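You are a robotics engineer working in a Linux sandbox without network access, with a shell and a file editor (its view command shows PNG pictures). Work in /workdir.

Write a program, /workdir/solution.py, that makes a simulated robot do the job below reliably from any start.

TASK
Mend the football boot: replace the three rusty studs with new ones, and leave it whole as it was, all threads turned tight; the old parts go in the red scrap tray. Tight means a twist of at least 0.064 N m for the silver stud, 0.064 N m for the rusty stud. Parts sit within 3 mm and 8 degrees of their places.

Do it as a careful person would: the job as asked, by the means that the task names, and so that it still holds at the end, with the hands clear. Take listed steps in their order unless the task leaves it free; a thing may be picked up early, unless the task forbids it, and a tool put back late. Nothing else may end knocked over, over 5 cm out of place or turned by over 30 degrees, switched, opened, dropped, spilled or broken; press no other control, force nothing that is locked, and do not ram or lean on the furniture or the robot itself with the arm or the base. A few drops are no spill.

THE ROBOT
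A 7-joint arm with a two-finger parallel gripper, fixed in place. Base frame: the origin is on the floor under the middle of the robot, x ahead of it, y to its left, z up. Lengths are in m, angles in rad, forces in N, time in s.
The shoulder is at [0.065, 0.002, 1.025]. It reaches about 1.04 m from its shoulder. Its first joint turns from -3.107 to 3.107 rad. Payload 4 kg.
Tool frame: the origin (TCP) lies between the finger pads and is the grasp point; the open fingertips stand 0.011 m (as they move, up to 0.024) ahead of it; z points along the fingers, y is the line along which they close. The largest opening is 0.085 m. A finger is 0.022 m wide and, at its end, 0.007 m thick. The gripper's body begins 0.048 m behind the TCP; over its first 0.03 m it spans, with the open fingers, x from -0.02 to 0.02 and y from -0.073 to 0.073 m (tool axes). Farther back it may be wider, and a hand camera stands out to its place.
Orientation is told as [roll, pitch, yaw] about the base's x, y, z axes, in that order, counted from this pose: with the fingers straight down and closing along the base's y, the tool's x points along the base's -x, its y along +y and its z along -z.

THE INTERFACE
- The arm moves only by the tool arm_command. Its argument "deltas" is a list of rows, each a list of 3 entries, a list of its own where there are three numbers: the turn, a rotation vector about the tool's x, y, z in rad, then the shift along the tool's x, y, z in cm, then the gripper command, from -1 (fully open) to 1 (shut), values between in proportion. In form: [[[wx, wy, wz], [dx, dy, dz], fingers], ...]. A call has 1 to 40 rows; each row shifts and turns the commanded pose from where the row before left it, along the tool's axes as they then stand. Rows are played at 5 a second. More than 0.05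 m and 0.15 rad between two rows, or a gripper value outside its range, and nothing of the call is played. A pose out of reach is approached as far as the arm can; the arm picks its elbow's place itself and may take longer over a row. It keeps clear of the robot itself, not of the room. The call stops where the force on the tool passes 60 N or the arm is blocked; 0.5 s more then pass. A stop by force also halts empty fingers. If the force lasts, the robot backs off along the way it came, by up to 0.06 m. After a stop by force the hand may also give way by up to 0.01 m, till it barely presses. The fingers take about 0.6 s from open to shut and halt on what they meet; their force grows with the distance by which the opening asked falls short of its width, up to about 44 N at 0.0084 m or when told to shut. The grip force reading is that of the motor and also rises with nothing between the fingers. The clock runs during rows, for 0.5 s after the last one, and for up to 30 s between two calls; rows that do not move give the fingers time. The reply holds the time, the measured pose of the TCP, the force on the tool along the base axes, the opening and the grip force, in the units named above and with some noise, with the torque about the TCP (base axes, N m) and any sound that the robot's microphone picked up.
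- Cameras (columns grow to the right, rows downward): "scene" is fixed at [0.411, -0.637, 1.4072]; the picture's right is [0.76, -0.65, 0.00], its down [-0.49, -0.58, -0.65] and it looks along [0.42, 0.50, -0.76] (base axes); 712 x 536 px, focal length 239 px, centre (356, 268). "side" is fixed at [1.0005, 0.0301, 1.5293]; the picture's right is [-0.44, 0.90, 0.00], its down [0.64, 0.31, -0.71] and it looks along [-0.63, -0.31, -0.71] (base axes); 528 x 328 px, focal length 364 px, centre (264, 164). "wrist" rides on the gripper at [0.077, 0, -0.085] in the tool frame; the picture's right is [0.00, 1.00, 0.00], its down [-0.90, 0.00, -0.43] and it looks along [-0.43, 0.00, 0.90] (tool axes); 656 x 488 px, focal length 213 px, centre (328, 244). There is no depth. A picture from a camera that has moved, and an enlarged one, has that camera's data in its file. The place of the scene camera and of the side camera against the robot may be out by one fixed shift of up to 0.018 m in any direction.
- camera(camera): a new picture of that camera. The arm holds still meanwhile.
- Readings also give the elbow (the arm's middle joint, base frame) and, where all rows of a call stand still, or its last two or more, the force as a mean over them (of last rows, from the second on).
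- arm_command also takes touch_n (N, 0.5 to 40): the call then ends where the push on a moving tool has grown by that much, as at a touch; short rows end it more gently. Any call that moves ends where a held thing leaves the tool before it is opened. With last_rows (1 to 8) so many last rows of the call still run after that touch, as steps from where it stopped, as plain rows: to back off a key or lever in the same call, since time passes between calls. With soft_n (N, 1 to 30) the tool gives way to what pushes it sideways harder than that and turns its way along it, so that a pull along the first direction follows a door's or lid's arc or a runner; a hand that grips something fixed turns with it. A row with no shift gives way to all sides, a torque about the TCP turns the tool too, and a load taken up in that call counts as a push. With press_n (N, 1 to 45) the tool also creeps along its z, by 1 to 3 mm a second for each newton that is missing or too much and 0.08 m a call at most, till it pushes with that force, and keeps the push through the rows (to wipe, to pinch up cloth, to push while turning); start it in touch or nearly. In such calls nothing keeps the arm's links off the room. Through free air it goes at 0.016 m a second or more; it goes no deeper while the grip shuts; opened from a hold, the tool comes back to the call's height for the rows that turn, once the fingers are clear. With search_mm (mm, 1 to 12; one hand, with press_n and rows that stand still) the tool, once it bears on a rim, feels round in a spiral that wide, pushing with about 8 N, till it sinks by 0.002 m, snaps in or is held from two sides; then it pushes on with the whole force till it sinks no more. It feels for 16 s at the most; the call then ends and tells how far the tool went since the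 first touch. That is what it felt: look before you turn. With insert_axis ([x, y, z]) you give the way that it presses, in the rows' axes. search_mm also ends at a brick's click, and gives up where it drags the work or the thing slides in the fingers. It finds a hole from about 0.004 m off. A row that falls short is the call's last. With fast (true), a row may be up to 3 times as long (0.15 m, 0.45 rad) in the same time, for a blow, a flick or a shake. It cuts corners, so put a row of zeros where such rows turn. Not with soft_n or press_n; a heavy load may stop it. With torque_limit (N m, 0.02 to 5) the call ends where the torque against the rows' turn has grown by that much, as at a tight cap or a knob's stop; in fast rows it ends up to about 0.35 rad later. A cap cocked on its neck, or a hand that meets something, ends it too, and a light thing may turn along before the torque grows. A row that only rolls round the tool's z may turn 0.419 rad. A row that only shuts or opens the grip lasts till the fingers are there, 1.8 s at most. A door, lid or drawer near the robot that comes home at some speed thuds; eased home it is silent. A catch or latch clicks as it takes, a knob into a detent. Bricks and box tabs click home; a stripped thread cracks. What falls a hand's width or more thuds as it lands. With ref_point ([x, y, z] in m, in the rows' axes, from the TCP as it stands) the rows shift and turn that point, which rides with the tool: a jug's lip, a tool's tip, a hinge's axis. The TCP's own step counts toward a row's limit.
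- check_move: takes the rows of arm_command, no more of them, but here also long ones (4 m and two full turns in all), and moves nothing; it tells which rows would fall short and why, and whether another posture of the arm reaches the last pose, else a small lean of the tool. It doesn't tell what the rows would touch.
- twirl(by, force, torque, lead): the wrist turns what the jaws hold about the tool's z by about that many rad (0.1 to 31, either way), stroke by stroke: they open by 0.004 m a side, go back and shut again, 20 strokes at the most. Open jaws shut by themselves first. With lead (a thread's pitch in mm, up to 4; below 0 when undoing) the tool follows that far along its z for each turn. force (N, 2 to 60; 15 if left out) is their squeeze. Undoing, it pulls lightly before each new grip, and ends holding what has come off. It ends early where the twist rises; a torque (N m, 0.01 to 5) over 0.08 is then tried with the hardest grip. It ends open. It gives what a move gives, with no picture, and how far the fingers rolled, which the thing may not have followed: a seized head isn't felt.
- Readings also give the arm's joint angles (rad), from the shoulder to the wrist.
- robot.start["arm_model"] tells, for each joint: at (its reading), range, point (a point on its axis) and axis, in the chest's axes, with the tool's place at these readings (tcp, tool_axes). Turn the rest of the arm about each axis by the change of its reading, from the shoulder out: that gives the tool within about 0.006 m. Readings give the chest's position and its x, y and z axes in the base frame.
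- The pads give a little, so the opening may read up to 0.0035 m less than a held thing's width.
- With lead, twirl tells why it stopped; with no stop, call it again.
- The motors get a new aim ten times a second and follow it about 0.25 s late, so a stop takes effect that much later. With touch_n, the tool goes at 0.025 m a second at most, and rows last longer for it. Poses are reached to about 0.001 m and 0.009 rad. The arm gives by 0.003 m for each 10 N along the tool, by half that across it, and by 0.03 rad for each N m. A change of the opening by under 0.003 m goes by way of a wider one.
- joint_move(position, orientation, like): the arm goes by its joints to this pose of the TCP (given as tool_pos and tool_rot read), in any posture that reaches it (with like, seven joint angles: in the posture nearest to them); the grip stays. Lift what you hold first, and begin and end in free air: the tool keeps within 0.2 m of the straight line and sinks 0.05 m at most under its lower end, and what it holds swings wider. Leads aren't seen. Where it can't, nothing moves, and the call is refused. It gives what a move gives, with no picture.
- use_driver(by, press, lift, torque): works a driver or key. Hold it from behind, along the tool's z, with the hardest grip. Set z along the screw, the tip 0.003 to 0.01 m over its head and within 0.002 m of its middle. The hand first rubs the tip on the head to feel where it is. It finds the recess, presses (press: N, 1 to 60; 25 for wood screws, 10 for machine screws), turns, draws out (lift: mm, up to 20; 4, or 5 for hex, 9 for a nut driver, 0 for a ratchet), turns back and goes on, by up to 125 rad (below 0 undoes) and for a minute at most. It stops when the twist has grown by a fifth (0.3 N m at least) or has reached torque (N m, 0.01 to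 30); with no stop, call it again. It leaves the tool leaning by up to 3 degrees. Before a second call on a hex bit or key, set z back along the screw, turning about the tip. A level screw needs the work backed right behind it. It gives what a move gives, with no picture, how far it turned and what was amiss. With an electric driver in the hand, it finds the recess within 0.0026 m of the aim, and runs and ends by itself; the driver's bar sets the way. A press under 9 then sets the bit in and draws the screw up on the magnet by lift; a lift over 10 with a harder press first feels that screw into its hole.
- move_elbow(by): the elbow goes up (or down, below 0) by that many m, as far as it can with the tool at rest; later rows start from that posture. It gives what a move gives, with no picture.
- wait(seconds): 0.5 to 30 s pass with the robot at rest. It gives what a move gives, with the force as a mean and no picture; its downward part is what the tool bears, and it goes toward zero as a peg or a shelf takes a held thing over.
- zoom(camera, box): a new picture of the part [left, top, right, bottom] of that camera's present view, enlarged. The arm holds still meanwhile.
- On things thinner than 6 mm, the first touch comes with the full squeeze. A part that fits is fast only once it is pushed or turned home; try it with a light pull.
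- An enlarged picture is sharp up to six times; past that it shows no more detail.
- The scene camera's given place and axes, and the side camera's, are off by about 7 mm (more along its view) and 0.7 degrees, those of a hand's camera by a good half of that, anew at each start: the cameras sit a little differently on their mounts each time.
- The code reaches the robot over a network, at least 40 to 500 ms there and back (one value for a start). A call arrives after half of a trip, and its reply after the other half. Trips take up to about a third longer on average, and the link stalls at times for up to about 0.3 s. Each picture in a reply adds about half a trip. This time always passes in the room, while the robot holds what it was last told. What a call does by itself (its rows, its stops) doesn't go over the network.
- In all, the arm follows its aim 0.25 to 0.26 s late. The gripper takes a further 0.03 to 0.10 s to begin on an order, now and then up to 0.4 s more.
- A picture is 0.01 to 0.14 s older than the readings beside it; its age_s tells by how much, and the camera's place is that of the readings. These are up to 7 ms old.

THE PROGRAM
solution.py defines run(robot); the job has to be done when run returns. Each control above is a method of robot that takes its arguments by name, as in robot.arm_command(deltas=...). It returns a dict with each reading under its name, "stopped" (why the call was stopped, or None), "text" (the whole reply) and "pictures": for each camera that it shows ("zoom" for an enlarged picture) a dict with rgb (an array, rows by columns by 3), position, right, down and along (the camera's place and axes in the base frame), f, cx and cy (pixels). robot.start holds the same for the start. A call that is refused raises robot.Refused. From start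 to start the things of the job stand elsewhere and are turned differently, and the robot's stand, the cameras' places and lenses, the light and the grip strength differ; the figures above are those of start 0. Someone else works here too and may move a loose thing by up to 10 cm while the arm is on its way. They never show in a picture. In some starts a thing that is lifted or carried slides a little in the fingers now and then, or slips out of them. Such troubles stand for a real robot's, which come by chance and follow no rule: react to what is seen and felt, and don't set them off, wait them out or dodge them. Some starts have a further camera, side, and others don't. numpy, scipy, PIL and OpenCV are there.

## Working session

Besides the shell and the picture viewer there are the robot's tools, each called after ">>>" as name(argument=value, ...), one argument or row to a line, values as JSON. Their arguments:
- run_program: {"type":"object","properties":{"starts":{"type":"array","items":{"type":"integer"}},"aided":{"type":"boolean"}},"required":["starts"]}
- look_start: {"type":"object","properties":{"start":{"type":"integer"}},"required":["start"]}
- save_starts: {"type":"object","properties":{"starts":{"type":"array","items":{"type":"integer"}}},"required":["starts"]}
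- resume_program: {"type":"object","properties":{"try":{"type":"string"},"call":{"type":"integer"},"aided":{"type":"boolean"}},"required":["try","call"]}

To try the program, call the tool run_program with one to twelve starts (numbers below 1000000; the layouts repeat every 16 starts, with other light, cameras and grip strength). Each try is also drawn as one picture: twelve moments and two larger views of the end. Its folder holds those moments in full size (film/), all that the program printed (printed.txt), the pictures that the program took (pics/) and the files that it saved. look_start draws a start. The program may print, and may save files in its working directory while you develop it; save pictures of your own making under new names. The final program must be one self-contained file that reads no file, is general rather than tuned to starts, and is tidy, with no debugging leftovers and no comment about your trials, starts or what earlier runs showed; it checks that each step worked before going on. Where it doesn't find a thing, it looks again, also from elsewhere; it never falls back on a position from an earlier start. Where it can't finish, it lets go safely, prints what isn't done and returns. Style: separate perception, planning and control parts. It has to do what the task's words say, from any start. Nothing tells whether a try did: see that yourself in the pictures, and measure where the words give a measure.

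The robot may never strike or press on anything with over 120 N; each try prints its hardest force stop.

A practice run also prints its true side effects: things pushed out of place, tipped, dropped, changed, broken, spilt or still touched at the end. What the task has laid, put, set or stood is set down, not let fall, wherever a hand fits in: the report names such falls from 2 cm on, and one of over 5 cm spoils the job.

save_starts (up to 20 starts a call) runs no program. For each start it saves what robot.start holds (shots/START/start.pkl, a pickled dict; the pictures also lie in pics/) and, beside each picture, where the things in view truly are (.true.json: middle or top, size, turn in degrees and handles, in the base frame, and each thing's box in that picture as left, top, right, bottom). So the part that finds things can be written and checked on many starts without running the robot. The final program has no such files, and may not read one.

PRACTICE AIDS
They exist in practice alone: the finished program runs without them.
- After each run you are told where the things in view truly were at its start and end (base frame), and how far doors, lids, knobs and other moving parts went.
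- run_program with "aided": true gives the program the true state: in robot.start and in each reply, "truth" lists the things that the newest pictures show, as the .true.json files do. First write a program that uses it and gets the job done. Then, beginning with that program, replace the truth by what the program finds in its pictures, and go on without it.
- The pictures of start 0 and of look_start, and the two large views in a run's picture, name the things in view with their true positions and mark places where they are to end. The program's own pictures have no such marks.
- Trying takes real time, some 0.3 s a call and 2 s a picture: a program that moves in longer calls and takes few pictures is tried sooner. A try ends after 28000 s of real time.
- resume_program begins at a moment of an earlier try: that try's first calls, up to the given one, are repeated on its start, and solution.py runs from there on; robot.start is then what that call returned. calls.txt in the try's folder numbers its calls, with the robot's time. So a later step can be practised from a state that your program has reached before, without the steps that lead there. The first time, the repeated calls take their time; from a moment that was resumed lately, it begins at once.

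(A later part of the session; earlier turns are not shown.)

```bash
cd /workdir && cat parts/23_studs.py parts/30_reach.py
```

```text
# ======================================================================================
# Perception: loose studs
# ======================================================================================

RUST = np.array([100.0, 40.0, 15.0])


def ring_values(image, radius, count=16):
    """For each pixel, the image's values on a ring around it."""
    return np.stack([ndimage.shift(image, np.round(radius * level(a)[:2]), order=0, mode="nearest")
                     for a in np.arange(count) * math.tau / count])


def stud_spots(view, places, kind):
    """Spots that might be studs among a grid of places, 1 mm apart: (strength, place) pairs.
    A silver stud shows as a glint with darker surroundings, a rusty one as a dark brown blot."""
    pixels = view.project(places)
    rgb = sample(blur(view.rgb, 0.6), pixels)
    if kind == "silver":
        image, shapes = np.log(rgb.min(axis=2) + 20), ((2.0, 7.5), (2.0, 12))
    else:
        unlike = np.log((rgb + 20) / (RUST + 20))
        image = -0.4 * np.abs(unlike.mean(axis=2)) - np.linalg.norm(np.diff(unlike, axis=2), axis=2)
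        image, shapes = image.astype(np.float32), ((3.0, 17),)
    strength = np.max([blur(image, core) - np.sort(ring_values(blur(image, 1.0), radius), axis=0)[-3]
                       for core, radius in shapes], axis=0)
    strength *= ndimage.minimum_filter(view.shows(pixels), 9)
    peaks = (strength == ndimage.maximum_filter(strength, 21)) & (strength > 0.13)
    return list(zip(strength[peaks], places[peaks]))


def stud_cues(view, near):
    """For each pixel: the direction of a sharp edge there as a doubled angle (two values,
    small for a faint edge), and how much darker it is than its surroundings."""
    per_mm = view.scale(near) * MM
    image = np.log(view.rgb + 20)
    sharp = blur(image, 0.9) - blur(image, max(0.6 * per_mm, 2.0))
    gx, gy = (cv2.Sobel(sharp, cv2.CV_32F, *order, scale=1 / 8) for order in ((1, 0), (0, 1)))
    xx, yy, xy = ((a * b).sum(axis=2) for a, b in ((gx, gx), (gy, gy), (gx, gy)))
    energy = xx + yy + 0.01 ** 2
    grey = image.mean(axis=2)
    dark = np.clip((blur(grey, 5 * per_mm) - grey) / 0.3, -1, 1)
    cues = np.dstack([(xx - yy) / energy, 2 * xy / energy, dark])
    return blur(cues * view.free[..., None], 0.35 * per_mm)


def clear_of_head(view, stud, points):
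    """Which points of a stud's shank its head doesn't hide."""
    facing = stud.local(view.position)[2] < 0
    return facing | ~covered(view, stud.apply(HEAD), view.project(points), 1.0)


def stud_contours(view, stud):
    """The visible edges of a stud: points on it, and the normals there in the picture."""
    points, normals = outline(view, stud.apply(SHANK), 1.5 * MM)
    shown = clear_of_head(view, stud, points)
    contours = [outline(view, stud.apply(HEAD), 1.2 * MM), (points[shown], normals[shown])]
    rise = unit(stud.local(view.position))[2]
    if rise > 0.3:
        contours.append(outline(view, stud.apply(HEAD_TOP), 0.6 * MM))
    elif rise < -0.1:
        contours.append(outline(view, stud.apply(HEAD_BASE), 1.5 * MM))
    points, normals = map(np.vstack, zip(*contours))
    shown = view.shows(view.project(points))
    return points[shown], normals[shown]


def stud_scores(view, cues, stud, shifts):
    """How well a stud explains a picture (up to 1), for each of many small shifts of it."""
    points, normals = stud_contours(view, stud)
    if len(points) < 20:
        return np.zeros(len(shifts))
    x, y = normals.T
    shank = stud.apply(SHANK_CORE)
    shank = shank[clear_of_head(view, stud, shank)]
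    wanted = np.vstack([np.column_stack([x * x - y * y, 2 * x * y, 0 * x]), np.tile(UP, (len(shank), 1))])
    moves = view.project(stud.p + shifts) - view.project(stud.p)
    pixels = view.project(np.vstack([points, shank])) + moves[:, None]
    return np.einsum("spc,pc->s", sample(cues, pixels), wanted) / len(wanted)


def tilted_stud(middle, tilt, azimuth):
    axis = math.cos(tilt) * UP + math.sin(tilt) * level(azimuth)
    return Pose.along(middle - STUD_MIDDLE[2] * axis, axis)


def resting_studs(place):
    """The ways a stud can rest with its middle over a place on a level surface."""
    studs = [tilted_stud(place, tilt, azimuth) for tilt in (*RESTING_TILTS, *PROPPED_TILTS)
             for azimuth in np.linspace(0, math.tau, 1 + int(23.5 * math.sin(tilt)), endpoint=False)]
    return [stud.shifted((place[2] - stud.apply(STUD)[:, 2].min()) * UP) for stud in studs]


def nudged(stud, change):
    """A stud, shifted along its own axes by three values in mm and tilted about its middle
    by two more in hundredths of a radian."""
    R = stud.R @ turn([0.01 * change[3], 0.01 * change[4], 0.0])
    return Pose(stud.apply(STUD_MIDDLE + change[:3] * MM) - R @ STUD_MIDDLE, R)


def refine_stud(views, stud, stiffness):
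    """Fits a stud to the edges in some views.  Each value by which it can be nudged is held
    back by its `stiffness`."""
    change = np.zeros(5)
    images = [blur(view.rgb, 0.9) / (blur(view.rgb, 8.0) + 20) for view in views]
    for reach in (1.6 * MM, 1.0 * MM, 0.6 * MM):
        pose, found = nudged(stud, change), []
        for view, image in zip(views, images):
            points, normals = stud_contours(view, pose)
            if len(points):
                scale = view.scale(pose.p)
                pixels, strength = find_edges(image, view.project(points), normals, max(reach * scale, 2))
                weight = strength / (strength + 0.06) / (0.25 * MM * scale)
                found.append((view, (pose.local(points), pixels, normals), weight))
        change = least_squares(
            lambda x: np.concatenate([w * edge_gaps(v, nudged(stud, x), e) for v, e, w in found]
                                     + [x * stiffness]), change, loss="soft_l1", f_scale=0.5).x
    return nudged(stud, change)


def best_fit(views, guesses, shifts, stiffness):
    """The stud that best explains some views, of the guesses moved by each of the shifts;
    returns it, refined, with its score."""
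    cues = [stud_cues(view, guesses[0].p) for view in views]

    def best_shift(stud, shifts):
        scores = np.mean([stud_scores(v, c, stud, shifts) for v, c in zip(views, cues)], axis=0)
        return stud.shifted(shifts[scores.argmax()]), scores.max()

    by_tilt = collections.defaultdict(list)
    for stud, _ in sorted((best_shift(guess, shifts.reshape(-1, 3)) for guess in guesses),
                          key=lambda fit: -fit[1]):
        by_tilt[round(stud.axis[2], 3)].append(stud)
    return max((best_shift(refine_stud(views, stud, np.array(stiffness)), np.zeros((1, 3)))
                for alike in list(by_tilt.values())[:6] for stud in alike[:2]), key=lambda fit: fit[1])


def is_stud(views, stud):
    """Whether a fit is a real stud.  It has to explain the views well, or else far better than
    it would a little to one side, which lettering and the edges of other things don't."""
    shifts = square(12)[::2, ::2].reshape(-1, 3)
    aside = np.linalg.norm(shifts, axis=1)
    scores = np.array([stud_scores(view, stud_cues(view, stud.p), stud, shifts) for view in views])
    chance = np.percentile(scores[:, aside > 4 * MM], 95, axis=1).mean()
    return scores[:, aside.argmin()].mean() > min(0.52, 0.3 + chance)


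def fit_loose(views, place, levels):
    """The stud that rests near a place, on a surface at one of these heights; or None."""
    guesses = [stud for z in levels for stud in resting_studs(at_height(place, z))]
    stud, _ = best_fit(views, guesses, square(13), (0.1, 0.1, 0.1, 0.4, 0.4))
    if not is_stud(views, stud):
        return None
    for tilt in RESTING_TILTS:
        if abs(angle_between(stud.axis, UP) - tilt) < 0.1:
            stud = tilted_stud(stud.apply(STUD_MIDDLE), tilt, azimuth_of(stud.axis))
    return stud


def fit_again(view, stud):
    """A stud where it was seen before, or moved a little on its surface, and its score."""
    found, score = best_fit([view], [stud], square(4), (0.1, 0.1, 0.1, 5, 5))
    middle = stud.apply(STUD_MIDDLE)
    return stud.shifted(view.on_level(view.project(found.apply(STUD_MIDDLE)), middle[2]) - middle), score


def lengthwise(held):
    """Whether a stud, given in the tool frame, has its two ends on the pads."""
    return abs(held.axis[1]) > 0.7


def in_jaws(held, opening):
    """A stud's pose in the tool frame, squared up as the pads force it to be.  One that
    keeps them farther apart than its head is wide counts as held lengthwise."""
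    y = np.array([0.0, 1.0, 0.0])
    if opening > 2 * STUD_RADIUS + 0.9 * MM:
        R = turn(swing(UP, math.copysign(1, held.axis[1]) * y))
    else:
        axis = unit(held.axis * [1, 0, 1] + 1e-6 * UP)
        R = np.column_stack([np.cross(y, axis), y, axis])
    return Pose(held.apply(STUD_MIDDLE) * [1, 0, 1] - R @ STUD_MIDDLE, R)


def fit_held(view, held):
    """The pose in the tool frame of the stud between the fingers, and its score.  The stud
    is taken to sit as before or to have slid down, unless another pose fits clearly better."""
    slides = grid(np.arange(-1, 2), np.arange(-3, 9)) @ [view.tool.R[:, 0], -UP, UP] * MM
    anywhere = square(8) @ view.tool.R.T[[0, 2, 1]]
    fits = []
    for pitches, shifts in (((-5, 0, 5), slides), (range(-60, 61, 10), anywhere)):
        guesses = [view.tool @ nudged(held, np.array([0, 0, 0, 0, pitch])) for pitch in pitches]
        fits.append(best_fit([view], guesses, shifts, (0.5, 0.3, 0.2, 2, 0.3)))
    stud, score = fits[int(fits[1][1] > fits[0][1] + 0.04)]
    return in_jaws(view.tool.inverse() @ stud, 2 * STUD_RADIUS), score


def stands_in(stud, socket):
    return stud.axis[2] > 0.9 and apart(stud.p, socket) < 3 * MM


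def looks_like_socket(stud, boot):
    """Whether a fit is an empty socket, which resembles a stud on its head."""
    return stud.axis[2] < -0.9 and any(apart(stud.p, rim) < 4 * MM for rim in boot.apply(SOCKETS))


def stud_in_socket(view, socket):
    """Whether a close view shows a stud in a socket, seated or still standing proud."""
    shifts = np.arange(-1, 7.1, 0.5)[:, None] * MM * UP
    stud, score = best_fit([view], [Pose.flat(socket)], shifts, (1, 1, 0.05, 1, 1))
    return score > 0.45 and stands_in(stud, socket)


def strays_on_sole(view, boot, studded):
    """Places on the white sole, and sockets, where something is that doesn't belong there."""
    around = grid(np.arange(-138, 139) * MM, np.arange(-50, 51) * MM, SOLE_LEVEL)
    pixels = view.project(boot.apply(around))
    plain = on_sole(around) & view.shows(pixels)
    for solid in ([STRIPE] + [SOCKET_RING + socket for socket in SOCKETS]
                  + [HEAD + SOCKETS[k] for k in studded]):
        plain &= ~covered(view, boot.apply(solid), pixels, 1.5 * MM * view.scale(boot.p))
    shade = sample(view.rgb, pixels).min(axis=2)
    marked = blur((plain & (shade < 0.68 * np.median(shade[plain]))).astype(np.float32), 5.0)
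    peaks = (marked == ndimage.maximum_filter(marked, 21)) & (marked > 0.3)
    covered_sockets = [SOCKETS[k] for k, content in enumerate(socket_contents(view, boot))
                       if content in ("silver", "rusty") and k not in studded]
    return [boot.apply(place) for place in [*around[peaks], *covered_sockets]]


def behind_sole(view, boot, place):
    """Whether the boot's sole hides a place on the bench."""
    return on_sole(0.9 * boot.local(view.on_level(view.project(place), boot.p[2] + 8 * MM)))


def stud_kind(views, stud):
    core = stud.apply(lathe([(3, 4), (9, 4), (14, 3)], 8))
    colours = np.vstack([sample(view.rgb, view.project(core)) for view in views])
    return "rusty" if np.median(rustiness(colours)) > 0.2 else "silver"


# ======================================================================================
# Planning: reach, free space and routes
# ======================================================================================

class Reach:
    """What the arm can reach with its elbow up."""
    STRETCH_SPARE = 6 * MM
    WRIST_BEND = (0.3, 1.92)
    WRIST_ROLL = 2.7

    def __init__(self, start):
        model = start["arm_model"]
        points = np.array(model["point"]) + start["chest position"]
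        self.shoulder = at_height(points[0], points[1][2])
        self.upper = np.linalg.norm(points[3] - points[1])
        self.fore = np.linalg.norm(points[5] - points[3])
        self.hand = np.linalg.norm(np.subtract(model["tcp"], model["point"][5]))

    def bearing(self, point):
        return azimuth_of(point - self.shoulder)

    def to_wrist(self, pose):
        return pose.p - self.hand * pose.axis - self.shoulder

    def spare(self, pose):
        """How much farther the arm could stretch."""
        return self.upper + self.fore - np.linalg.norm(self.to_wrist(pose))

    def wrist(self, pose):
        """The angles of the last three joints: forearm roll, bend and hand roll."""
        line = self.to_wrist(pose)
        span = np.linalg.norm(line)
        side = unit(np.cross(UP, line))
        dip = math.acos(np.clip((span ** 2 + self.fore ** 2 - self.upper ** 2)
                                / (2 * span * self.fore), -1.0, 1.0))
        forearm = (line * math.cos(dip) + np.cross(side, line) * math.sin(dip)) / span
        hinge = unit(np.cross(forearm, pose.axis))
        x = pose.R[:, 0]
        return (angle_between(side, hinge), angle_between(forearm, pose.axis),
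                math.atan2(x @ hinge, x @ np.cross(pose.axis, hinge)))

    def allows(self, pose, easing=0.0):
        """Whether a pose is reached with room to spare; `easing` (0 to 1) asks for less."""
        if (self.spare(pose) < self.STRETCH_SPARE * (1 - 0.5 * easing)
                or np.linalg.norm(self.to_wrist(pose)[:2]) < 0.26):
            return False
        twist, bend, roll = self.wrist(pose)
        low, high = self.WRIST_BEND
        return (twist < 1.9 + 0.3 * easing and low - 0.1 * easing < bend < high + 0.07 * easing
                and abs(roll) < self.WRIST_ROLL + 0.2 * easing)

    def compose(self, point, spin, lean=np.zeros(3)):
        """The pose at a point with the camera turned `spin` from straight away from the
        robot, and the hand then leant by a rotation vector."""
        yaw = self.bearing(point) + math.pi + spin
        return Pose(point, turn(lean) @ turn(yaw * UP) @ FINGERS_DOWN)

    def split(self, pose):
        """The spin and the lean of a pose."""
        lean = swing(-UP, pose.axis)
        spin = azimuth_of(turn(-lean) @ pose.R[:, 0]) - self.bearing(pose.p)
        roll = self.wrist(pose)[2]
        return roll + wrap(spin - roll), lean

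    def leant_in(self, pose, pivot=None, spare=STRETCH_SPARE):
        """The pose, leant about a pivot towards the robot as far as the reach calls for."""
        pivot = pose.p if pivot is None else pivot
        step = turn(-0.004 * level(self.bearing(pose.p) + math.pi / 2))
        for _ in range(250):
            if self.spare(pose) >= spare:
                break
            pose = Pose(pivot + step @ (pose.p - pivot), step @ pose.R)
        return pose

    def raised(self, pose, z):
        """The pose at another height, with the hand only as leant as the wrist allows there."""
        spin, lean = self.split(pose)
        trials = (self.leant_in(self.compose(at_height(pose.p, z), spin, share * lean))
                  for share in np.linspace(1, 0, 11))
        return next(filter(lambda trial: self.allows(trial, 0.5), trials),
                    self.leant_in(Pose(at_height(pose.p, z), pose.R)))

    def glide(self, start, goal, stride=0.035):
        """Poses on a way that curves round the robot, turning the way that the wrist allows."""
        begin, end = (np.hstack([apart(pose.p, self.shoulder), self.bearing(pose.p), pose.p[2],
                                 *self.split(pose)]) for pose in (start, goal))
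        change = end - begin
        change[1] = wrap(change[1])
        turning = abs(change[1] + change[3]) + np.linalg.norm(change[4:])
        count = math.ceil(max(np.linalg.norm(goal.p - start.p) / stride, turning / 0.11, 1))
        spare = min(self.spare(start), self.spare(goal), 2 * self.STRETCH_SPARE)
        poses = []
        for t in np.arange(1, count) / count:
            radius, bearing, z, spin, *lean = begin + t * change
            point = at_height(self.shoulder + radius * level(bearing), z)
            poses.append(self.leant_in(self.compose(point, spin, lean), spare=spare))
        return poses + [goal]


@dataclass(frozen=True, eq=False)
class Block:
    """An upright obstacle with rounded corners, in the frame of the thing it is part of."""
    frame: Pose
    middle: tuple
    half: tuple
    rounding: float
    span: tuple

    def distance(self, points):
        local = self.frame.local(points)
        out = np.abs(local[..., :2] - self.middle) - self.half + self.rounding
        sideways = (np.linalg.norm(np.maximum(out, 0), axis=-1)
                    + np.minimum(out.max(axis=-1), 0) - self.rounding)
        upright = np.maximum(local[..., 2] - self.span[1], self.span[0] - local[..., 2])
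        return np.where((sideways > 0) & (upright > 0), np.hypot(sideways, upright),
                        np.maximum(sideways, upright))


def boot_blocks(boot, sockets_with_studs):
    shapes = [((-64, 1.5), (74, 35), 30, (-127, -2)),        # heel and waist
              ((50, -0.5), (58, 47), 42, (-60, -2)),         # forefoot
              ((100, -1), (38, 34), 33, (-50, -2)),          # toe
              ((40, 0), (60, 16), 12, (-127, -50)),          # post
              ((0, 0), (140, 60), 12, (-127, -117))]         # plate
    blocks = [Block(boot, *(np.multiply(value, MM) for value in shape)) for shape in shapes]
    return blocks + [stud_block(boot.apply(SOCKETS[k] + STUD_MIDDLE)) for k in sockets_with_studs]


def stud_block(middle, radius=STUD_RADIUS):
    return Block(Pose.flat(middle), (0, 0), (radius, radius), radius, (-12 * MM, 12 * MM))


def tray_blocks(tray):
    wall = 2 * MM
    return [Block(tray, end * across * (TRAY_HALF - wall), np.where(across, wall, TRAY_HALF), 0,
                  (0, TRAY_RIM)) for across in np.eye(2) for end in (-1, 1)]


class Space:
    """The known obstacles, over a ground that is taken to be cluttered up to `ground`."""

    def __init__(self, blocks, ground):
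        self.blocks = blocks
        self.ground = ground
        self.top = max([ground] + [block.frame.p[2] + block.span[1] for block in blocks])

    def distance(self, points):
        distances = [block.distance(points) for block in self.blocks]
        return np.min(distances + [np.full(points.shape[:-1], np.inf)], axis=0)

    def clearance(self, poses, body):
        """The least distance from the blocks, up to 3 cm, of a body at these poses."""
        points = np.vstack([pose.apply(body) for pose in poses])
        return self.distance(points[points[:, 2] < self.top + 0.03]).min(initial=0.03)

    def in_sight(self, eye, point):
        line = point + np.linspace(0.04, 1.0, 60)[:, None] * (eye - point)
        return self.distance(line).min() > 6 * MM


def way_out(reach, space, body, pose):
    """The nearest pose, back along the fingers, from which the hand can rise past the obstacles."""
    needed = min(space.clearance([pose], body) - 1 * MM, 4 * MM)
    for back in np.arange(0.0, 0.13, 0.015):
        out = reach.leant_in(pose.shifted(-back * pose.axis)) if back else pose
        above = reach.raised(out, max(out.p[2], space.top + 0.03))
        if space.clearance(reach.glide(pose, out, 0.01) + reach.glide(out, above, 0.01), body) > needed:
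            return out
    return pose


def route(reach, space, body, start, goal):
    """Poses that lead out, up, across, down and in to a goal, as low as the obstacles allow."""
    first, last = (way_out(reach, space, body, end) for end in (start, goal))
    tight = min(space.clearance([first, last], body), 8 * MM) - 2 * MM
    best = None
    for z in max(first.p[2], last.p[2]) + np.arange(0.0, 0.25, 0.015):
        rise, fall = (reach.raised(end, z) for end in (first, last))
        lowest = min(pose.apply(body)[:, 2].min() for pose in reach.glide(rise, fall))
        across = reach.glide(rise, fall, 0.012)
        if lowest < space.ground or space.clearance(across, body) < min(15 * MM, tight + z - last.p[2]):
            continue
        legs = reach.glide(first, rise, 0.01) + reach.glide(fall, last, 0.01)
        if space.clearance(legs, body) >= min(tight, 2 * MM):
            stops = [start, first, rise, fall, last, goal]
            path = [pose for a, b in zip(stops, stops[1:]) for pose in reach.glide(a, b)]
            if all(reach.allows(pose, 1.0) for pose in path):
                return path
            best = best or path
    if best is None:
        raise Trouble("there is no free way for the hand")
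    return best


def route_into_tray(reach, space, body, tray, start, goal):
    """A route that comes down well beside the tray and then goes in low over its rim."""
    def drawback(pose):
        high_way = tray.local(np.linspace(start.p, pose.p, 20)[1:])
        gap = (np.abs(high_way[:, :2]) - TRAY_HALF).max(axis=1).min()
        return (apart(pose.p, start.p) + 0.3 * abs(apart(pose.p, reach.shoulder) - 0.8)
                + 10 * max(0.0, 0.05 - gap))

    over = reach.leant_in(goal.shifted(8 * MM * UP))
    needed = min(space.clearance([over], body) - 1 * MM, 10 * MM)
    ring = [over.shifted(radius * level(a)) for radius in (0.1, 0.14, 0.18, 0.22)
            for a in np.arange(24) * math.tau / 24]
    for beside in map(reach.leant_in, sorted(ring, key=drawback)):
        if reach.allows(beside) and space.clearance([beside], body) > needed:
            low_way = reach.glide(beside, over, 0.012)
            descent = reach.glide(reach.raised(beside, start.p[2]), beside)
            if (all(space.clearance([pose], body) > needed for pose in descent + low_way)
                    and min(pose.apply(body)[:, 2].min() for pose in low_way) > space.ground):
                return route(reach, space, body, start, beside) + low_way + [goal]
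    return route(reach, space, body, start, goal)


def viewpoint(reach, eye, target, spin, lean=np.zeros(3)):
    """A pose that has the camera at `eye` and the target in view, clear of the fingers,
    with the hand's spin as near to the given one as may be; None if there is none."""
    for trial in sorted(spin + np.arange(-5.2, 5.3, 0.4), key=lambda s: abs(s - spin)):
        pose = reach.compose(eye, trial, lean)
        pose = reach.leant_in(pose.shifted(-pose.R @ CAMERA.p), eye, 20 * MM)
        x, y, z = (pose @ CAMERA).local(target)
        if abs(trial) < 2.5 and abs(x) < 0.8 * z and -0.95 * z < y < 0.08 * z and reach.allows(pose):
            return pose
    return None
```

```bash
cd /workdir && cat parts/32_grasp.py parts/40_arm.py
```

```text
# ======================================================================================
# Planning: taking studs up and putting them down
# ======================================================================================

APPROACH_OPENING = 30 * MM
HOVER = 32 * MM
SOCKET_LEAN = 0.3              # the most that the hand may lean when it sets a stud in
STANDING_LEAN = 0.8            # and when it stands one up on the board


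def slant(held):
    """The angle by which the hand leans when the stud that it holds is upright."""
    return angle_between(held.axis, -UP)


def hovering(reach, pose, direction, height=HOVER):
    return reach.leant_in(pose.shifted(height * direction))


@dataclass(frozen=True, eq=False)
class Grip:
    """A way to hold a stud: its width between the pads, and the points in its frame
    (midway between the pads) that they must cover."""
    width: float
    core: np.ndarray
    extra_cost: float

    @property
    def opening(self):
        return self.width + APPROACH_OPENING - 2 * STUD_RADIUS


ACROSS = Grip(2 * STUD_RADIUS, np.linspace(0.5 * MM, STUD_WAIST - 0.5 * MM, 12)[:, None] * UP, 0.0)
ENDWISE = Grip(STUD_HEIGHT + SHANK_LENGTH, STUD_MIDDLE + lathe([(0, 4)], 12), 0.8)
ASKEW = Grip(26 * MM, ENDWISE.core, 5.0)


def grip_of(held):
    return ENDWISE if lengthwise(held) else ACROSS


@functools.cache
def finger_ends(grip):
    """Points on the ends of the fingers, both open for a grip and shut on the stud."""
    points = np.vstack(finger_parts(grip.width) + finger_parts(grip.opening))
    return points[points[:, 2] > -12 * MM]


def shank_lead(held):
    """How far the shank's end reaches beyond the fingers when the held stud is upright."""
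    return held.local(finger_ends(ACROSS))[:, 2].min() + SHANK_LENGTH


def ready_for_socket(held):
    return slant(held) < SOCKET_LEAN + 0.06 and shank_lead(held) > 1 * MM


def grasp_axes(stud):
    """The grips that a resting stud allows, each with the hand's orientations for it."""
    all_round = [level(a) for a in np.arange(24) * math.tau / 24]
    if abs(stud.axis[2]) > 0.9:
        closings = [(ACROSS, stud.R @ y) for y in all_round]
    else:
        closings = [(ACROSS, turn(roll * stud.axis) @ unit(np.cross(UP, stud.axis)))
                    for roll in np.add.outer([0, math.pi], [0, -0.08, 0.08, -0.16, 0.16]).ravel()]
        closings += [(ENDWISE, stud.axis), (ENDWISE, -stud.axis)] + [(ASKEW, y) for y in all_round]
    leans = np.outer([-1, 1], [0.03, 0.06, 0.1, 0.15, 0.2, 0.28, 0.4, 0.55, 0.7, 0.8, 0.9]).ravel()
    for grip, y in closings:
        for lean in (0.0, *leans):
            z = turn(lean * y) @ unit(y[2] * y - UP)
            yield grip, np.column_stack([np.cross(y, z), y, z])


def handling_cost(stud, R, to_be_fitted):
    """How much work is left after a stud has been taken up with this orientation."""
    lean, angle = angle_between(R[:, 2], -UP), angle_between(R[:, 2], -stud.axis)
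    if not to_be_fitted:
        return lean
    if angle < STANDING_LEAN:
        return angle + 0.6 * (angle > SOCKET_LEAN)
    to_lay_down = abs(angle - math.pi / 2)
    return 3.0 + 0.5 * lean + to_lay_down + 3.0 * (to_lay_down > STANDING_LEAN)


def grasp_options(reach, stud, to_be_fitted):
    """The poses in which the pads would hold a stud and stay clear of the ground, as
    (cost, grip, pose), the cheapest first."""
    ground = stud.apply(STUD)[:, 2].min()
    options = []
    for grip, R in grasp_axes(stud):
        core, tip = stud.apply(grip.core), fingertip(grip.width)
        central = Pose(core.mean(axis=0) - tip * R[:, 2], R)
        if not reach.allows(central, 1.0):
            continue
        effort = (handling_cost(stud, R, to_be_fitted) + grip.extra_cost
                  + 0.03 * abs(reach.wrist(central)[2]))
        lowest = central.apply(finger_ends(grip))[:, 2].min()
        held = central.inverse() @ stud
        lead = shank_lead(held) if to_be_fitted and slant(held) < STANDING_LEAN else math.inf
        for depth, aside in itertools.product((1.5, 3, 4.5, 6.5), (0, -3, 3, -6, 6)):
            shift = R @ [aside * MM, 0, depth * MM]
            pose = central.shifted(shift)
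            x, _, z = pose.local(core).T
            overlap = ((np.abs(x) < PAD_HALF_WIDTH) & (z < tip)).mean()
            if lowest + shift[2] > ground + 1.8 * MM and overlap > 0.6:
                cost = (effort + 0.025 * abs(aside) + 0.03 * abs(depth - 4.5) + 0.5 * (1 - overlap)
                        + 0.06 * max(0.0, 2 - (lead + shift @ stud.axis) / MM))
                options.append((cost, grip, pose))
    return sorted(options, key=lambda option: option[0])


def plan_grasp(reach, space, stud, steps, to_be_fitted, failed=()):
    """The best grip and pose to take up a stud with; `failed` are poses tried in vain."""
    bodies = {grip: hand_points(grip.opening) for grip in (ACROSS, ENDWISE, ASKEW)}
    best_cost, best, hopeless = math.inf, None, set()
    for cost, grip, pose in grasp_options(reach, stud, to_be_fitted):
        if cost >= best_cost:
            break
        if pose.R.tobytes() in hopeless:
            continue
        gap = steps.clearance(pose.apply(finger_ends(grip))) / MM
        cost += 0.12 * np.clip(6 - gap, 0, 6) + 0.7 * np.clip(2 - gap, 0, 10)
        cost += sum(4 * max(0.0, 1 - pose.gap(other) / 0.08) for other in failed)
        if cost >= best_cost:
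            continue
        above = hovering(reach, pose, -pose.axis)
        if not (reach.allows(pose) and reach.allows(above, 0.5)
                and pose.apply(HAND_BODY)[:, 2].min() > space.ground):
            continue
        clearance = space.clearance([pose, pose.shifted(-HOVER / 2 * pose.axis), above], bodies[grip])
        cost += 0.06 * max(0.0, 10 - clearance / MM)
        if clearance < -6 * MM:
            hopeless.add(pose.R.tobytes())
        elif clearance > 1.5 * MM and cost < best_cost:
            best_cost, best = cost, (grip, pose)
    if best is None:
        raise Trouble("a stud lies where the hand can't get at it")
    return best


def resting_pose(reach, held, attitude, heading, place):
    """The hand's pose that sets the held stud down on a place: "upright", "lying" or
    "as held".  The heading turns the hand about the vertical."""
    axis = FINGERS_DOWN @ held.axis
    wanted = {"upright": UP, "as held": axis, "lying": unit(axis * [1, 1, 0] + [1e-6, 0, 0])}[attitude]
    pose = Pose(np.zeros(3), turn(heading * UP) @ turn(swing(axis, wanted)) @ FINGERS_DOWN)
    lowest = pose.apply(np.vstack([held.apply(STUD), finger_ends(grip_of(held))]))[:, 2].min()
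    foot = at_height((pose @ held).apply(STUD_MIDDLE), lowest)
    return reach.leant_in(pose.shifted(place - foot), place)


def plan_placement(reach, space, hand, held, attitude, places, most_tilt):
    """The best of the ways to set the held stud down on one of the places, which are given
    in order of preference; returns the place and the hand's heading, or None."""
    body = hand_points(grip_of(held).opening)
    spin = reach.wrist(hand)[2]
    best_cost, best = math.inf, None
    for rank, place in enumerate(places):
        for heading in np.arange(24) * math.tau / 24:
            if 0.02 * rank >= best_cost:
                return best
            pose = resting_pose(reach, held, attitude, heading, place)
            above = hovering(reach, pose, UP)
            stud = pose @ held
            tilt = {"upright": angle_between(stud.axis, UP), "lying": abs(stud.axis[2]),
                    "as held": angle_between(pose.axis, -UP)}[attitude]
            roll = reach.wrist(pose)[2]
            cost = 0.02 * rank + 10 * tilt + 0.1 * abs(roll) + 0.03 * abs(roll - spin)
            if (tilt > most_tilt or cost >= best_cost or not reach.allows(pose)
                    or not reach.allows(above, 0.5)
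                    or pose.apply(HAND_BODY)[:, 2].min() < max(space.ground - 15 * MM, place[2] + 15 * MM)):
                continue
            poses = [pose, above]
            if attitude == "lying":
                again = steep_grasp(stud)
                if not all(reach.allows(p) for p in (again, again.shifted(-HOVER * again.axis))):
                    continue
                poses.append(again)
            clearance = space.clearance(poses, body)
            cost += 0.05 * max(0.0, 20 - clearance / MM)
            if clearance > 2 * MM and cost < best_cost:
                best_cost, best = cost, (place, heading)
    return best


def tray_places(tray, boot, taken):
    """Places in the tray, the best first: away from those that are taken, and over the board,
    since a tray that juts out would tip."""
    def drawback(place):
        jut = abs(boot.local(place)[1] - BOARD_MIDDLE) - (BOARD_HALF_WIDTH - 20 * MM)
        room = min([apart(place, other) for other in taken] + [0.03])
        return apart(place, tray.p) / 4 + max(jut, 0.0) - 2 * room

    places = tray.apply(grid([-0.032, 0.0, 0.032], [0.0, -0.018, 0.018], TRAY_FLOOR))
    return sorted(places.reshape(-1, 3), key=drawback)


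def turning_pose(reach, socket):
    """The hand's pose for turning the stud in a socket, with the fingertips just clear of the rim."""
    return reach.leant_in(reach.compose(socket + (fingertip(ACROSS.width) + 4 * MM) * UP, 0.0), socket)


def steep_grasp(stud):
    """The hand's pose that takes up a lying stud so that it can be stood on its shank."""
    z = unit(-1.2 * stud.axis - UP)
    y = unit(np.cross(z, UP))
    return Pose(stud.p - 18 * MM * z, np.column_stack([np.cross(y, z), y, z]))


# ======================================================================================
# Control: the arm, its fingers and its camera
# ======================================================================================

def finger_command(opening):
    return float(np.clip(1 - 2 * opening / FULL_OPENING, -1.0, 1.0))


def subdivide(start, path, stride):
    """A path with so many poses put in that each is one row from the one before."""
    poses = [start]
    for pose in path:
        here = poses[-1]
        shift, rotation = pose.p - here.p, turn_vector(here.R.T @ pose.R)
        count = math.ceil(max(np.linalg.norm(shift) / stride, np.linalg.norm(rotation) / 0.14) - 1e-3)
        poses += [Pose(here.p + shift * k / count, here.R @ turn(rotation * k / count))
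                  for k in range(1, count + 1)]
    return poses[1:]


class Arm:
    """The robot's controls, with its latest readings."""
    TOUCH = 3.0
    ARRIVED = 9 * MM

    def __init__(self, robot):
        self.robot = robot
        self.reading = robot.start
        self.lens = robot.start["pictures"]["wrist"]
        self.mount = np.zeros(6)
        self.fingers = finger_command(self.opening)
        self.aim = self.pose           # the commanded pose, as far as it can be told
        self.strained = False          # whether the arm has fallen short of a pose

    @property
    def pose(self):
        rotation = Rotation.from_euler("xyz", self.reading["tool_rot"]).as_matrix()
        return Pose(np.array(self.reading["tool_pos"], float), rotation @ FINGERS_DOWN)

    @property
    def opening(self):
        return self.reading["grip_width"]

    @property
    def holding(self):
        """Whether the shut fingers have something as wide as a stud between them."""
        return self.fingers == 1.0 and 13 * MM < self.opening < 28 * MM

    def call(self, control, **arguments):
        """Works one control; returns why it stopped early, or None."""
        try:
            self.reading = getattr(self.robot, control)(**arguments)
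        except self.robot.Refused as refusal:
            raise Trouble(f"{control} was refused: {refusal}") from refusal
        if self.reading["stopped"] or control != "arm_command" or "out of reach" in self.reading["text"]:
            self.aim = self.pose
        return self.reading["stopped"]

    def play(self, poses, **guards):
        """Commands one row for each of the poses; returns why it stopped early, or None."""
        steps = [a.inverse() @ b for a, b in zip([self.aim] + poses, poses)]
        self.aim = poses[-1]
        stopped = self.call("arm_command", **guards, deltas=[
            [turn_vector(step.R).tolist(), (100 * step.p).tolist(), self.fingers] for step in steps])
        miss = self.aim.inverse() @ self.pose
        share = 0.35 if self.aim.gap(self.pose) < self.ARRIVED else 1.0
        self.aim = self.aim @ Pose(share * miss.p, turn(share * turn_vector(miss.R)))
        return stopped

    def follow(self, path, stride=0.045, **guards):
        """Moves through these poses; returns why it didn't get to the last one, or None.
        Where the arm falls a little short on the way, it goes on from there."""
        shortfalls = 0
        while path := subdivide(self.aim, path, stride):
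            stopped = self.play(path[:40], **guards)
            if stopped:
                return stopped
            gaps = [self.pose.gap(pose) for pose in path[:40]]
            done = len(gaps)
            if gaps[-1] > self.ARRIVED:
                done = 1 + int(np.argmin(gaps))
                shortfalls += 1
                if shortfalls > 5 or done == len(path) or min(gaps) > 3 * self.ARRIVED:
                    self.strained = True
                    return "the arm fell short of a pose"
            path = path[done:]
        return None

    def settle(self, goal):
        """Takes out what is left of the way to a goal."""
        for _ in range(4):
            miss = goal.inverse() @ self.pose
            if np.linalg.norm(miss.p * [1, 1, 0.6]) < 0.9 * MM and np.abs(turn_vector(miss.R)).max() < 0.012:
                break
            if self.follow([goal]):
                break

    def feel(self, path, stride):
        """Creeps along a path; returns whether it felt a touch on the way."""
        stopped = self.follow(path, stride, touch_n=self.TOUCH)
        if stopped and "as much as was asked" not in stopped:
            raise Trouble(f"a move was stopped: {stopped}")
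        return bool(stopped)

    def unwind(self):
        """Rolls the hand back to the middle of its last joint's range."""
        angle = self.reading["joint angles"][6]
        count = math.ceil(abs(angle) / 0.35)
        if count > 1:
            self.play([self.aim @ Pose.flat(np.zeros(3), angle * k / count) for k in range(1, count + 1)])

    def set_fingers(self, command):
        self.fingers = command
        self.call("arm_command", deltas=[[[0, 0, 0], [0, 0, 0], command]] * 2)

    def open(self, width=FULL_OPENING):
        self.set_fingers(finger_command(width))

    def shut(self):
        self.set_fingers(1.0)

    def unfold(self, pose, bearing):
        """Goes to a pose in the posture with the elbow up and the joints in mid-range."""
        angles = Rotation.from_matrix(pose.R @ FINGERS_DOWN).as_euler("xyz")
        self.call("joint_move", position=pose.p.tolist(), orientation=angles.tolist(),
                  like=[bearing, 0.4, 0.0, 1.3, 0.0, 1.4, 0.0])
        self.strained = False

    def twirl(self, angle, force, **limits):
        """Turns a stud on its thread; returns how far the fingers rolled and why it stopped."""
        stopped = self.call("twirl", by=angle, force=force,
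                            lead=math.copysign(THREAD_PITCH_MM, angle), **limits)
        self.fingers = 1.0 if "still held" in (stopped or "") else finger_command(self.opening)
        return abs(self.reading["fingers rolled"]), stopped or ""

    def picture(self, points=None):
        """A view from the hand's camera, enlarged to frame these points if any are given."""
        if points is None:
            reply = self.robot.camera(camera="wrist")["pictures"]["wrist"]
        else:
            reply = self.robot.zoom(camera="wrist", box=self.frame(points))["pictures"]["zoom"]
        return View(reply, self.mount, self.pose, self.opening)

    def frame(self, points):
        """The box of the whole picture that shows these points."""
        camera = self.pose @ CAMERA
        whole = View(dict(self.lens, position=camera.p, right=camera.R[:, 0], down=camera.R[:, 1],
                          along=camera.R[:, 2]), self.mount)
        size = np.array(whole.rgb.shape[1::-1], float)
        pixels = np.clip(whole.project(points.reshape(-1, 3)), 0, size)
        low, high = pixels.min(axis=0), pixels.max(axis=0)
        half = size / 2 * np.clip(((high - low) / size).max(), 1 / 6, 0.98)
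        middle = np.clip((low + high) / 2, half, size - half)
        return np.concatenate([middle - half, middle + half]).tolist()
```

```bash
cd /workdir && sed -n 1,330p parts/50_job.py
```

```text
# ======================================================================================
# The job
# ======================================================================================

@dataclass(frozen=True, eq=False)
class Loose:
    """A stud that has been found lying about, with the low steps that may be around it."""
    pose: Pose
    kind: str
    steps: Steps

    @property
    def middle(self):
        return self.pose.apply(STUD_MIDDLE)


class Bench:
    """What is known of the work bench, and the looks that keep it up to date."""
    EYE_LEVEL = 0.175          # the camera's height over the sockets when it looks round
    EYE_RANGE = 0.7            # places farther than this from the shoulder are seen aslant
    ARM_RANGE = 0.97           # and beyond this nothing can be taken up
    STRIDE = 45 * MM
    CARRYING_STRIDE = 12 * MM

    def __init__(self, arm, reach):
        self.arm = arm
        self.reach = reach
        self.boot = None
        self.tray = None
        self.sockets = ["unseen"] * len(SOCKETS)
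        self.loose = []
        self.scrap = []
        self.open_places = []
        self.held = None

    def height(self, over_sockets):
        return self.boot.p[2] + over_sockets

    def socket(self, k):
        return self.boot.apply(SOCKETS[k])

    def studded(self, but=None):
        return [k for k, content in enumerate(self.sockets) if content != "empty" and k != but]

    def space(self, but=None):
        """The obstacles, leaving out the stud in one socket or one loose stud."""
        blocks = boot_blocks(self.boot, self.studded(but))
        blocks += [stud_block(stud.middle, 11 * MM) for stud in self.loose if stud is not but]
        if self.tray is not None:
            blocks += tray_blocks(self.tray) + [stud_block(place, 11 * MM) for place in self.scrap]
        return Space(blocks, self.height(BOARD_LEVEL) + 30 * MM)

    def travel(self, goal):
        """Moves the hand round the obstacles to a goal; slowly, if it carries a stud."""
        arm = self.arm
        setting = self.reach, self.space(), hand_points(arm.opening, self.held)
        if self.held is not None and in_tray(self.tray, goal.p):
            path = route_into_tray(*setting, self.tray, arm.pose, goal)
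        else:
            path = route(*setting, arm.pose, goal)
        stopped = arm.follow(path, self.STRIDE if self.held is None else self.CARRYING_STRIDE)
        if stopped:
            raise Trouble(f"a move was stopped: {stopped}")

    def station(self, bearing, radius, lean):
        """A pose high over the bench, with the camera leant away from the robot."""
        point = self.reach.shoulder + radius * level(bearing) + 0.08 * UP
        return self.reach.compose(point, 0.0, -lean * level(bearing + math.pi / 2))

    def straighten(self):
        """Lifts the hand and brings the arm back to its usual posture."""
        arm = self.arm
        bearing = self.reach.bearing(arm.pose.p)
        station = self.station(bearing, 0.5, 0.25)
        arm.follow([self.reach.leant_in(Pose(at_height(arm.pose.p, station.p[2] - 0.08), arm.pose.R))])
        arm.unfold(station, bearing)

    def eye(self, target):
        """The camera's usual place for a look at a target."""
        beyond = max(0.0, apart(target, self.reach.shoulder) - self.EYE_RANGE)
        return at_height(target - beyond * level(self.reach.bearing(target)), self.height(self.EYE_LEVEL))

    def stand_to_see(self, target, offset=np.zeros(3), spin=None, lean=np.zeros(3)):
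        """Brings the camera to its place for a target, moved by an offset; False if it can't."""
        spin = self.reach.split(self.arm.pose)[0] if spin is None else spin
        eye = self.eye(target)
        pose = viewpoint(self.reach, eye + offset, target, spin, lean + swing(-UP, unit(target - eye)))
        if pose is not None:
            self.travel(pose)
        return pose is not None

    # ---- the boot

    def sweep_for_boot(self):
        """Looks round the robot until the boot shows; returns its rough pose."""
        arm, reach = self.arm, self.reach
        bearing = np.clip(reach.bearing(arm.pose.p), -0.6, 0.6)
        arm.unfold(self.station(bearing, 0.5, 0.25), bearing)
        for radius, lean, span in ((0.5, 0.25, 1.0), (0.55, 0.45, 1.5), (0.42, 0.1, 2.5)):
            stops = [bearing, *np.arange(-span, span + 0.1, 0.5)]
            while stops:
                goal = stops.pop(np.argmin(np.abs(np.subtract(stops, bearing))))
                way = np.linspace(bearing, goal, 2 + int(abs(goal - bearing) / 0.07))
                arm.follow(reach.glide(arm.pose, self.station(bearing, radius, lean))
                           + [self.station(b, radius, lean) for b in way])
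                bearing = goal
                boot = spot_boot(arm.picture())
                if boot is not None:
                    return boot
        raise Trouble("the boot is not to be seen")

    def boot_picture(self, boot=None):
        return self.arm.picture((boot or self.boot).apply(grid([-0.17, 0.17], [-0.08, 0.08])))

    def find_boot(self):
        """Finds the boot, and on it the error with which the camera is mounted."""
        self.boot = self.sweep_for_boot()
        self.stand_to_see(self.boot.p, spin=0.0)
        self.boot = spot_boot(self.arm.picture()) or self.boot
        out = level(self.reach.bearing(self.boot.p))
        left = np.cross(UP, out)
        views = []
        for spin, offset, lean in ((0.0, -0.09 * out, -0.5 * left),
                                   (-1.2, -0.05 * left - 0.03 * out, 0.4 * out - 0.1 * left),
                                   (-2.0, -0.05 * out, 0.0 * out),
                                   (0.0, 0.04 * out, 0.0 * out),
                                   (1.2, 0.05 * left - 0.03 * out, -0.4 * out - 0.1 * left),
                                   (2.0, -0.05 * out, 0.0 * out)):
            if self.stand_to_see(self.boot.p, offset, spin, lean):
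                views.append(self.boot_picture())
        fit = calibrate(views, self.boot) if len(views) >= 4 else None
        if fit is None:
            self.boot = None
            raise Trouble("the boot could not be measured")
        self.boot, self.arm.mount = fit
        self.sockets = [max(("rusty", "silver", "empty"), key=votes.count) for votes
                        in zip(*(socket_contents(view, self.boot) for view in views))]

    def look_at_boot(self):
        """Brings the boot's pose up to date from above; returns the view, across which it lies."""
        for offset in [np.zeros(3)] + [0.1 * level(a) for a in range(0, 6, 2)]:
            spin = (self.boot.heading - self.reach.bearing(self.boot.p)) % math.pi - math.pi / 2
            if self.stand_to_see(self.boot.p, offset, spin):
                view = self.confirm_boot()
                if view is None and (rough := spot_boot(self.arm.picture())) is not None:
                    view = self.confirm_boot(Pose(at_height(rough.p, self.boot.p[2]), rough.R))
                if view is not None:
                    return view
        raise Trouble("the boot is not where it was")

    def confirm_boot(self, guess=None):
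        """Measures the boot about where it was or is guessed to be; returns the view, or None
        if the boot isn't there."""
        view = self.boot_picture(guess)
        boot, _, share = fit_boot(view, guess or self.boot, self.studded(), self.held)
        if share < 0.6:
            return None
        self.boot = boot
        return view

    def socket_is_filled(self, k):
        """Takes a thorough look at whether a stud stands in a socket."""
        if socket_contents(self.look_at_boot(), self.boot)[k] == "empty":
            return False
        stud = self.inspect(self.socket(k), (SOLE_LEVEL,), but=k)
        return stud is None or stands_in(stud.pose, self.socket(k))

    # ---- the tray

    def look_at_tray(self):
        """Finds the tray, measures it from above and notes the rusty studs in it."""
        board = self.height(BOARD_LEVEL)
        stations = [self.boot.apply(np.array([x, y, BOARD_LEVEL]))
                    for x, y in ((-0.25, 0), (0, 0.15), (0, -0.15), (0.3, 0), (-0.4, -0.15))]
        for station in ([] if self.tray is None else [self.tray.p]) + stations:
            if not self.stand_to_see(station, spin=0.0):
                continue
            for tray, _ in red_patches(self.arm.picture(), board)[:2]:
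                for _ in range(2):
                    if not self.stand_to_see(tray.p, spin=0.0):
                        break
                    view = self.arm.picture(tray.apply(grid([-0.11, 0.11], [-0.1, 0.1])))
                    for tray, whole in red_patches(view, board)[:1]:
                        if whole:
                            self.tray, self.scrap = tray, scrap_in_tray(view, tray)
                            return
        raise Trouble("the scrap tray is not to be seen")

    # ---- loose studs

    def inspect(self, place, levels, but=None):
        """Looks at a place from up to three sides; returns the stud that is there, or None."""
        space, views, offsets = self.space(but), [], []
        point = at_height(place, self.height(max(levels)) + 0.012)
        options = [np.zeros(3)] + [r * level(a * math.pi / 4) for r in (0.06, 0.13) for a in range(8)]
        options = [o * (self.eye(point) - point)[2] / 0.28 for o in options]
        options = [o for o in options if space.in_sight(self.eye(point) + o, point)]
        while options and len(views) < 3:
            spread = [min((np.linalg.norm(o - used) for used in offsets), default=0) for o in options]
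            offset = options.pop(int(np.argmax(spread)))
            if self.stand_to_see(point, offset):
                offsets.append(offset)
                views.append(self.arm.picture(point + square(35)[::70, ::70]))
        stud = fit_loose(views, place, [self.height(z) for z in levels]) if len(views) > 1 else None
        if stud is None or looks_like_socket(stud, self.boot):
            return None
        return Loose(stud, stud_kind(views, stud), Steps(views[0], stud, self.height(PLATE_LEVEL)))

    def note(self, stud):
        if stud is not None and not (stud.kind == "rusty" and in_tray(self.tray, stud.middle)):
            self.loose = [s for s in self.loose if apart(s.middle, stud.middle) > 15 * MM] + [stud]

    def at_large(self, kind):
        return [stud for stud in self.loose if stud.kind == kind]

    def survey(self, stations, kind, near):
        """Pictures the bench from some stations.  Returns the views, and the places in them
        where a stud may be: the likeliest first, given that it is sought near a place."""
        views, spots = [], []
        for station in stations:
            middle = at_height(station, self.height(BOARD_LEVEL + 0.018))
            places = middle + grid(np.arange(-175, 176) * MM, np.arange(-130, 131) * MM) @ self.boot.R.T
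            if self.stand_to_see(middle, spin=0.0):
                view = self.arm.picture(places[::130, ::175])
                views.append(view)
                spots += [(strength / (0.5 + apart(place, near)), place)
                          for strength, place in stud_spots(view, places, kind)
                          if apart(place, self.reach.shoulder) < self.ARM_RANGE
                          and not behind_sole(view, self.boot, place)]
        return views, [place for _, place in sorted(spots, key=lambda spot: -spot[0])]

    def stations(self, xs, ys):
        """A zigzag over a lattice in the boot's frame, as far as the arm can get at it."""
        rows = [self.boot.apply(row)[::(-1) ** k] for k, row in enumerate(grid(xs, ys))]
        return [p for p in np.vstack(rows) if 0.3 < apart(p, self.reach.shoulder) < self.ARM_RANGE + 0.05
                and abs(wrap(self.reach.bearing(p) - self.reach.bearing(self.boot.p))) < 1.2]

    def search(self, kind, wanted, near=None):
        """Looks for loose studs until so many are known: on the boot and near a place if
        one is given, then on the board, then all around."""
        tried = []

        def follow_up(places, most, levels=(TABLE_LEVEL, BOARD_LEVEL, PLATE_LEVEL)):
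            """Inspects places that are new; returns whether enough studs are known."""
            most += len(tried)
            for place in places:
                if len(self.at_large(kind)) >= wanted or len(tried) >= most:
                    break
                known = self.scrap + [stud.middle for stud in self.loose]
                if (all(apart(place, other) > 12 * MM for other in tried)
                        and all(apart(place, other) > 16 * MM for other in known)):
                    tried.append(place)
                    self.note(self.inspect(place, levels))
            return len(self.at_large(kind)) >= wanted

        if near is None:
            near = self.boot.p
        else:
            if follow_up(strays_on_sole(self.look_at_boot(), self.boot, self.studded()), 6, (SOLE_LEVEL,)):
                return
            tried.clear()
            side = self.boot.R[:, 1] * math.copysign(0.06, self.boot.local(near)[1])
            if follow_up(self.survey([near + side], kind, near)[1], 5):
                return
        views, places = self.survey(self.stations((-0.25, 0.05, 0.35), (-0.125, 0.105)), kind, near)
        self.open_places = open_places(views, self.boot)
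        if not follow_up(places, 12):
            around = self.stations((-0.4, -0.1, 0.2, 0.5), (-0.45, -0.225, 0.0, 0.225, 0.45))
            follow_up(self.survey(around, kind, near)[1], 25)


class Job:
    """The steps of the repair, and which of them comes next."""
    TIGHTENING_TORQUE = 0.13   # well over what counts as tight, well under what does harm
    ATTEMPTS = 8

    def __init__(self, robot):
        self.arm = Arm(robot)
        self.reach = Reach(robot.start)
        self.bench = Bench(self.arm, self.reach)
        self.held_kind = None
        self.last_held_at = None
        self.misses_with_hold = 0
        self.removed = 0
        self.still_to_turn = collections.defaultdict(float)
        self.reviewed = False
        self.failed_grasps = []
        self.blocked_places = []
        self.failures = collections.Counter()

    # ---- handling

    def approach(self, goal, stride=4 * MM):
        """Feels its way to a nearby pose; returns whether something stopped it.
        A touch counts when it is felt twice at the same place."""
        arm, touched_at = self.arm, None
        for _ in range(4):
            if not arm.feel(self.reach.glide(arm.pose, goal, 0.012), stride):
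                return False
            if touched_at is not None and np.linalg.norm(arm.pose.p - touched_at) < 1.5 * MM:
                break
            touched_at, stride = arm.pose.p, min(stride, 2 * MM)
        return True

    def back_off(self, direction=None):
        pose = self.arm.pose
        goal = hovering(self.reach, pose, -pose.axis if direction is None else direction)
        self.arm.follow(self.reach.glide(pose, goal, 0.008))

    def take(self, kind, held):
        """Notes that the fingers have shut on a stud."""
        self.bench.held, self.held_kind = in_jaws(held, self.arm.opening), kind
        self.last_held_at, self.misses_with_hold = self.arm.pose.p, 0

    def check_hold(self):
        if not self.arm.holding:
            raise Trouble("the stud has slipped out of the fingers")

    def measure_hold(self):
        """Looks how the stud sits between the fingers now."""
        bench = self.bench
        self.check_hold()
        if not lengthwise(bench.held):
            view = self.arm.picture(self.arm.pose.apply(bench.held.apply(2 * STUD)))
            held, score = fit_held(view, bench.held)
            if score > 0.3:
                bench.held = held

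    def let_go(self):
        self.arm.open(grip_of(self.bench.held).opening)
```

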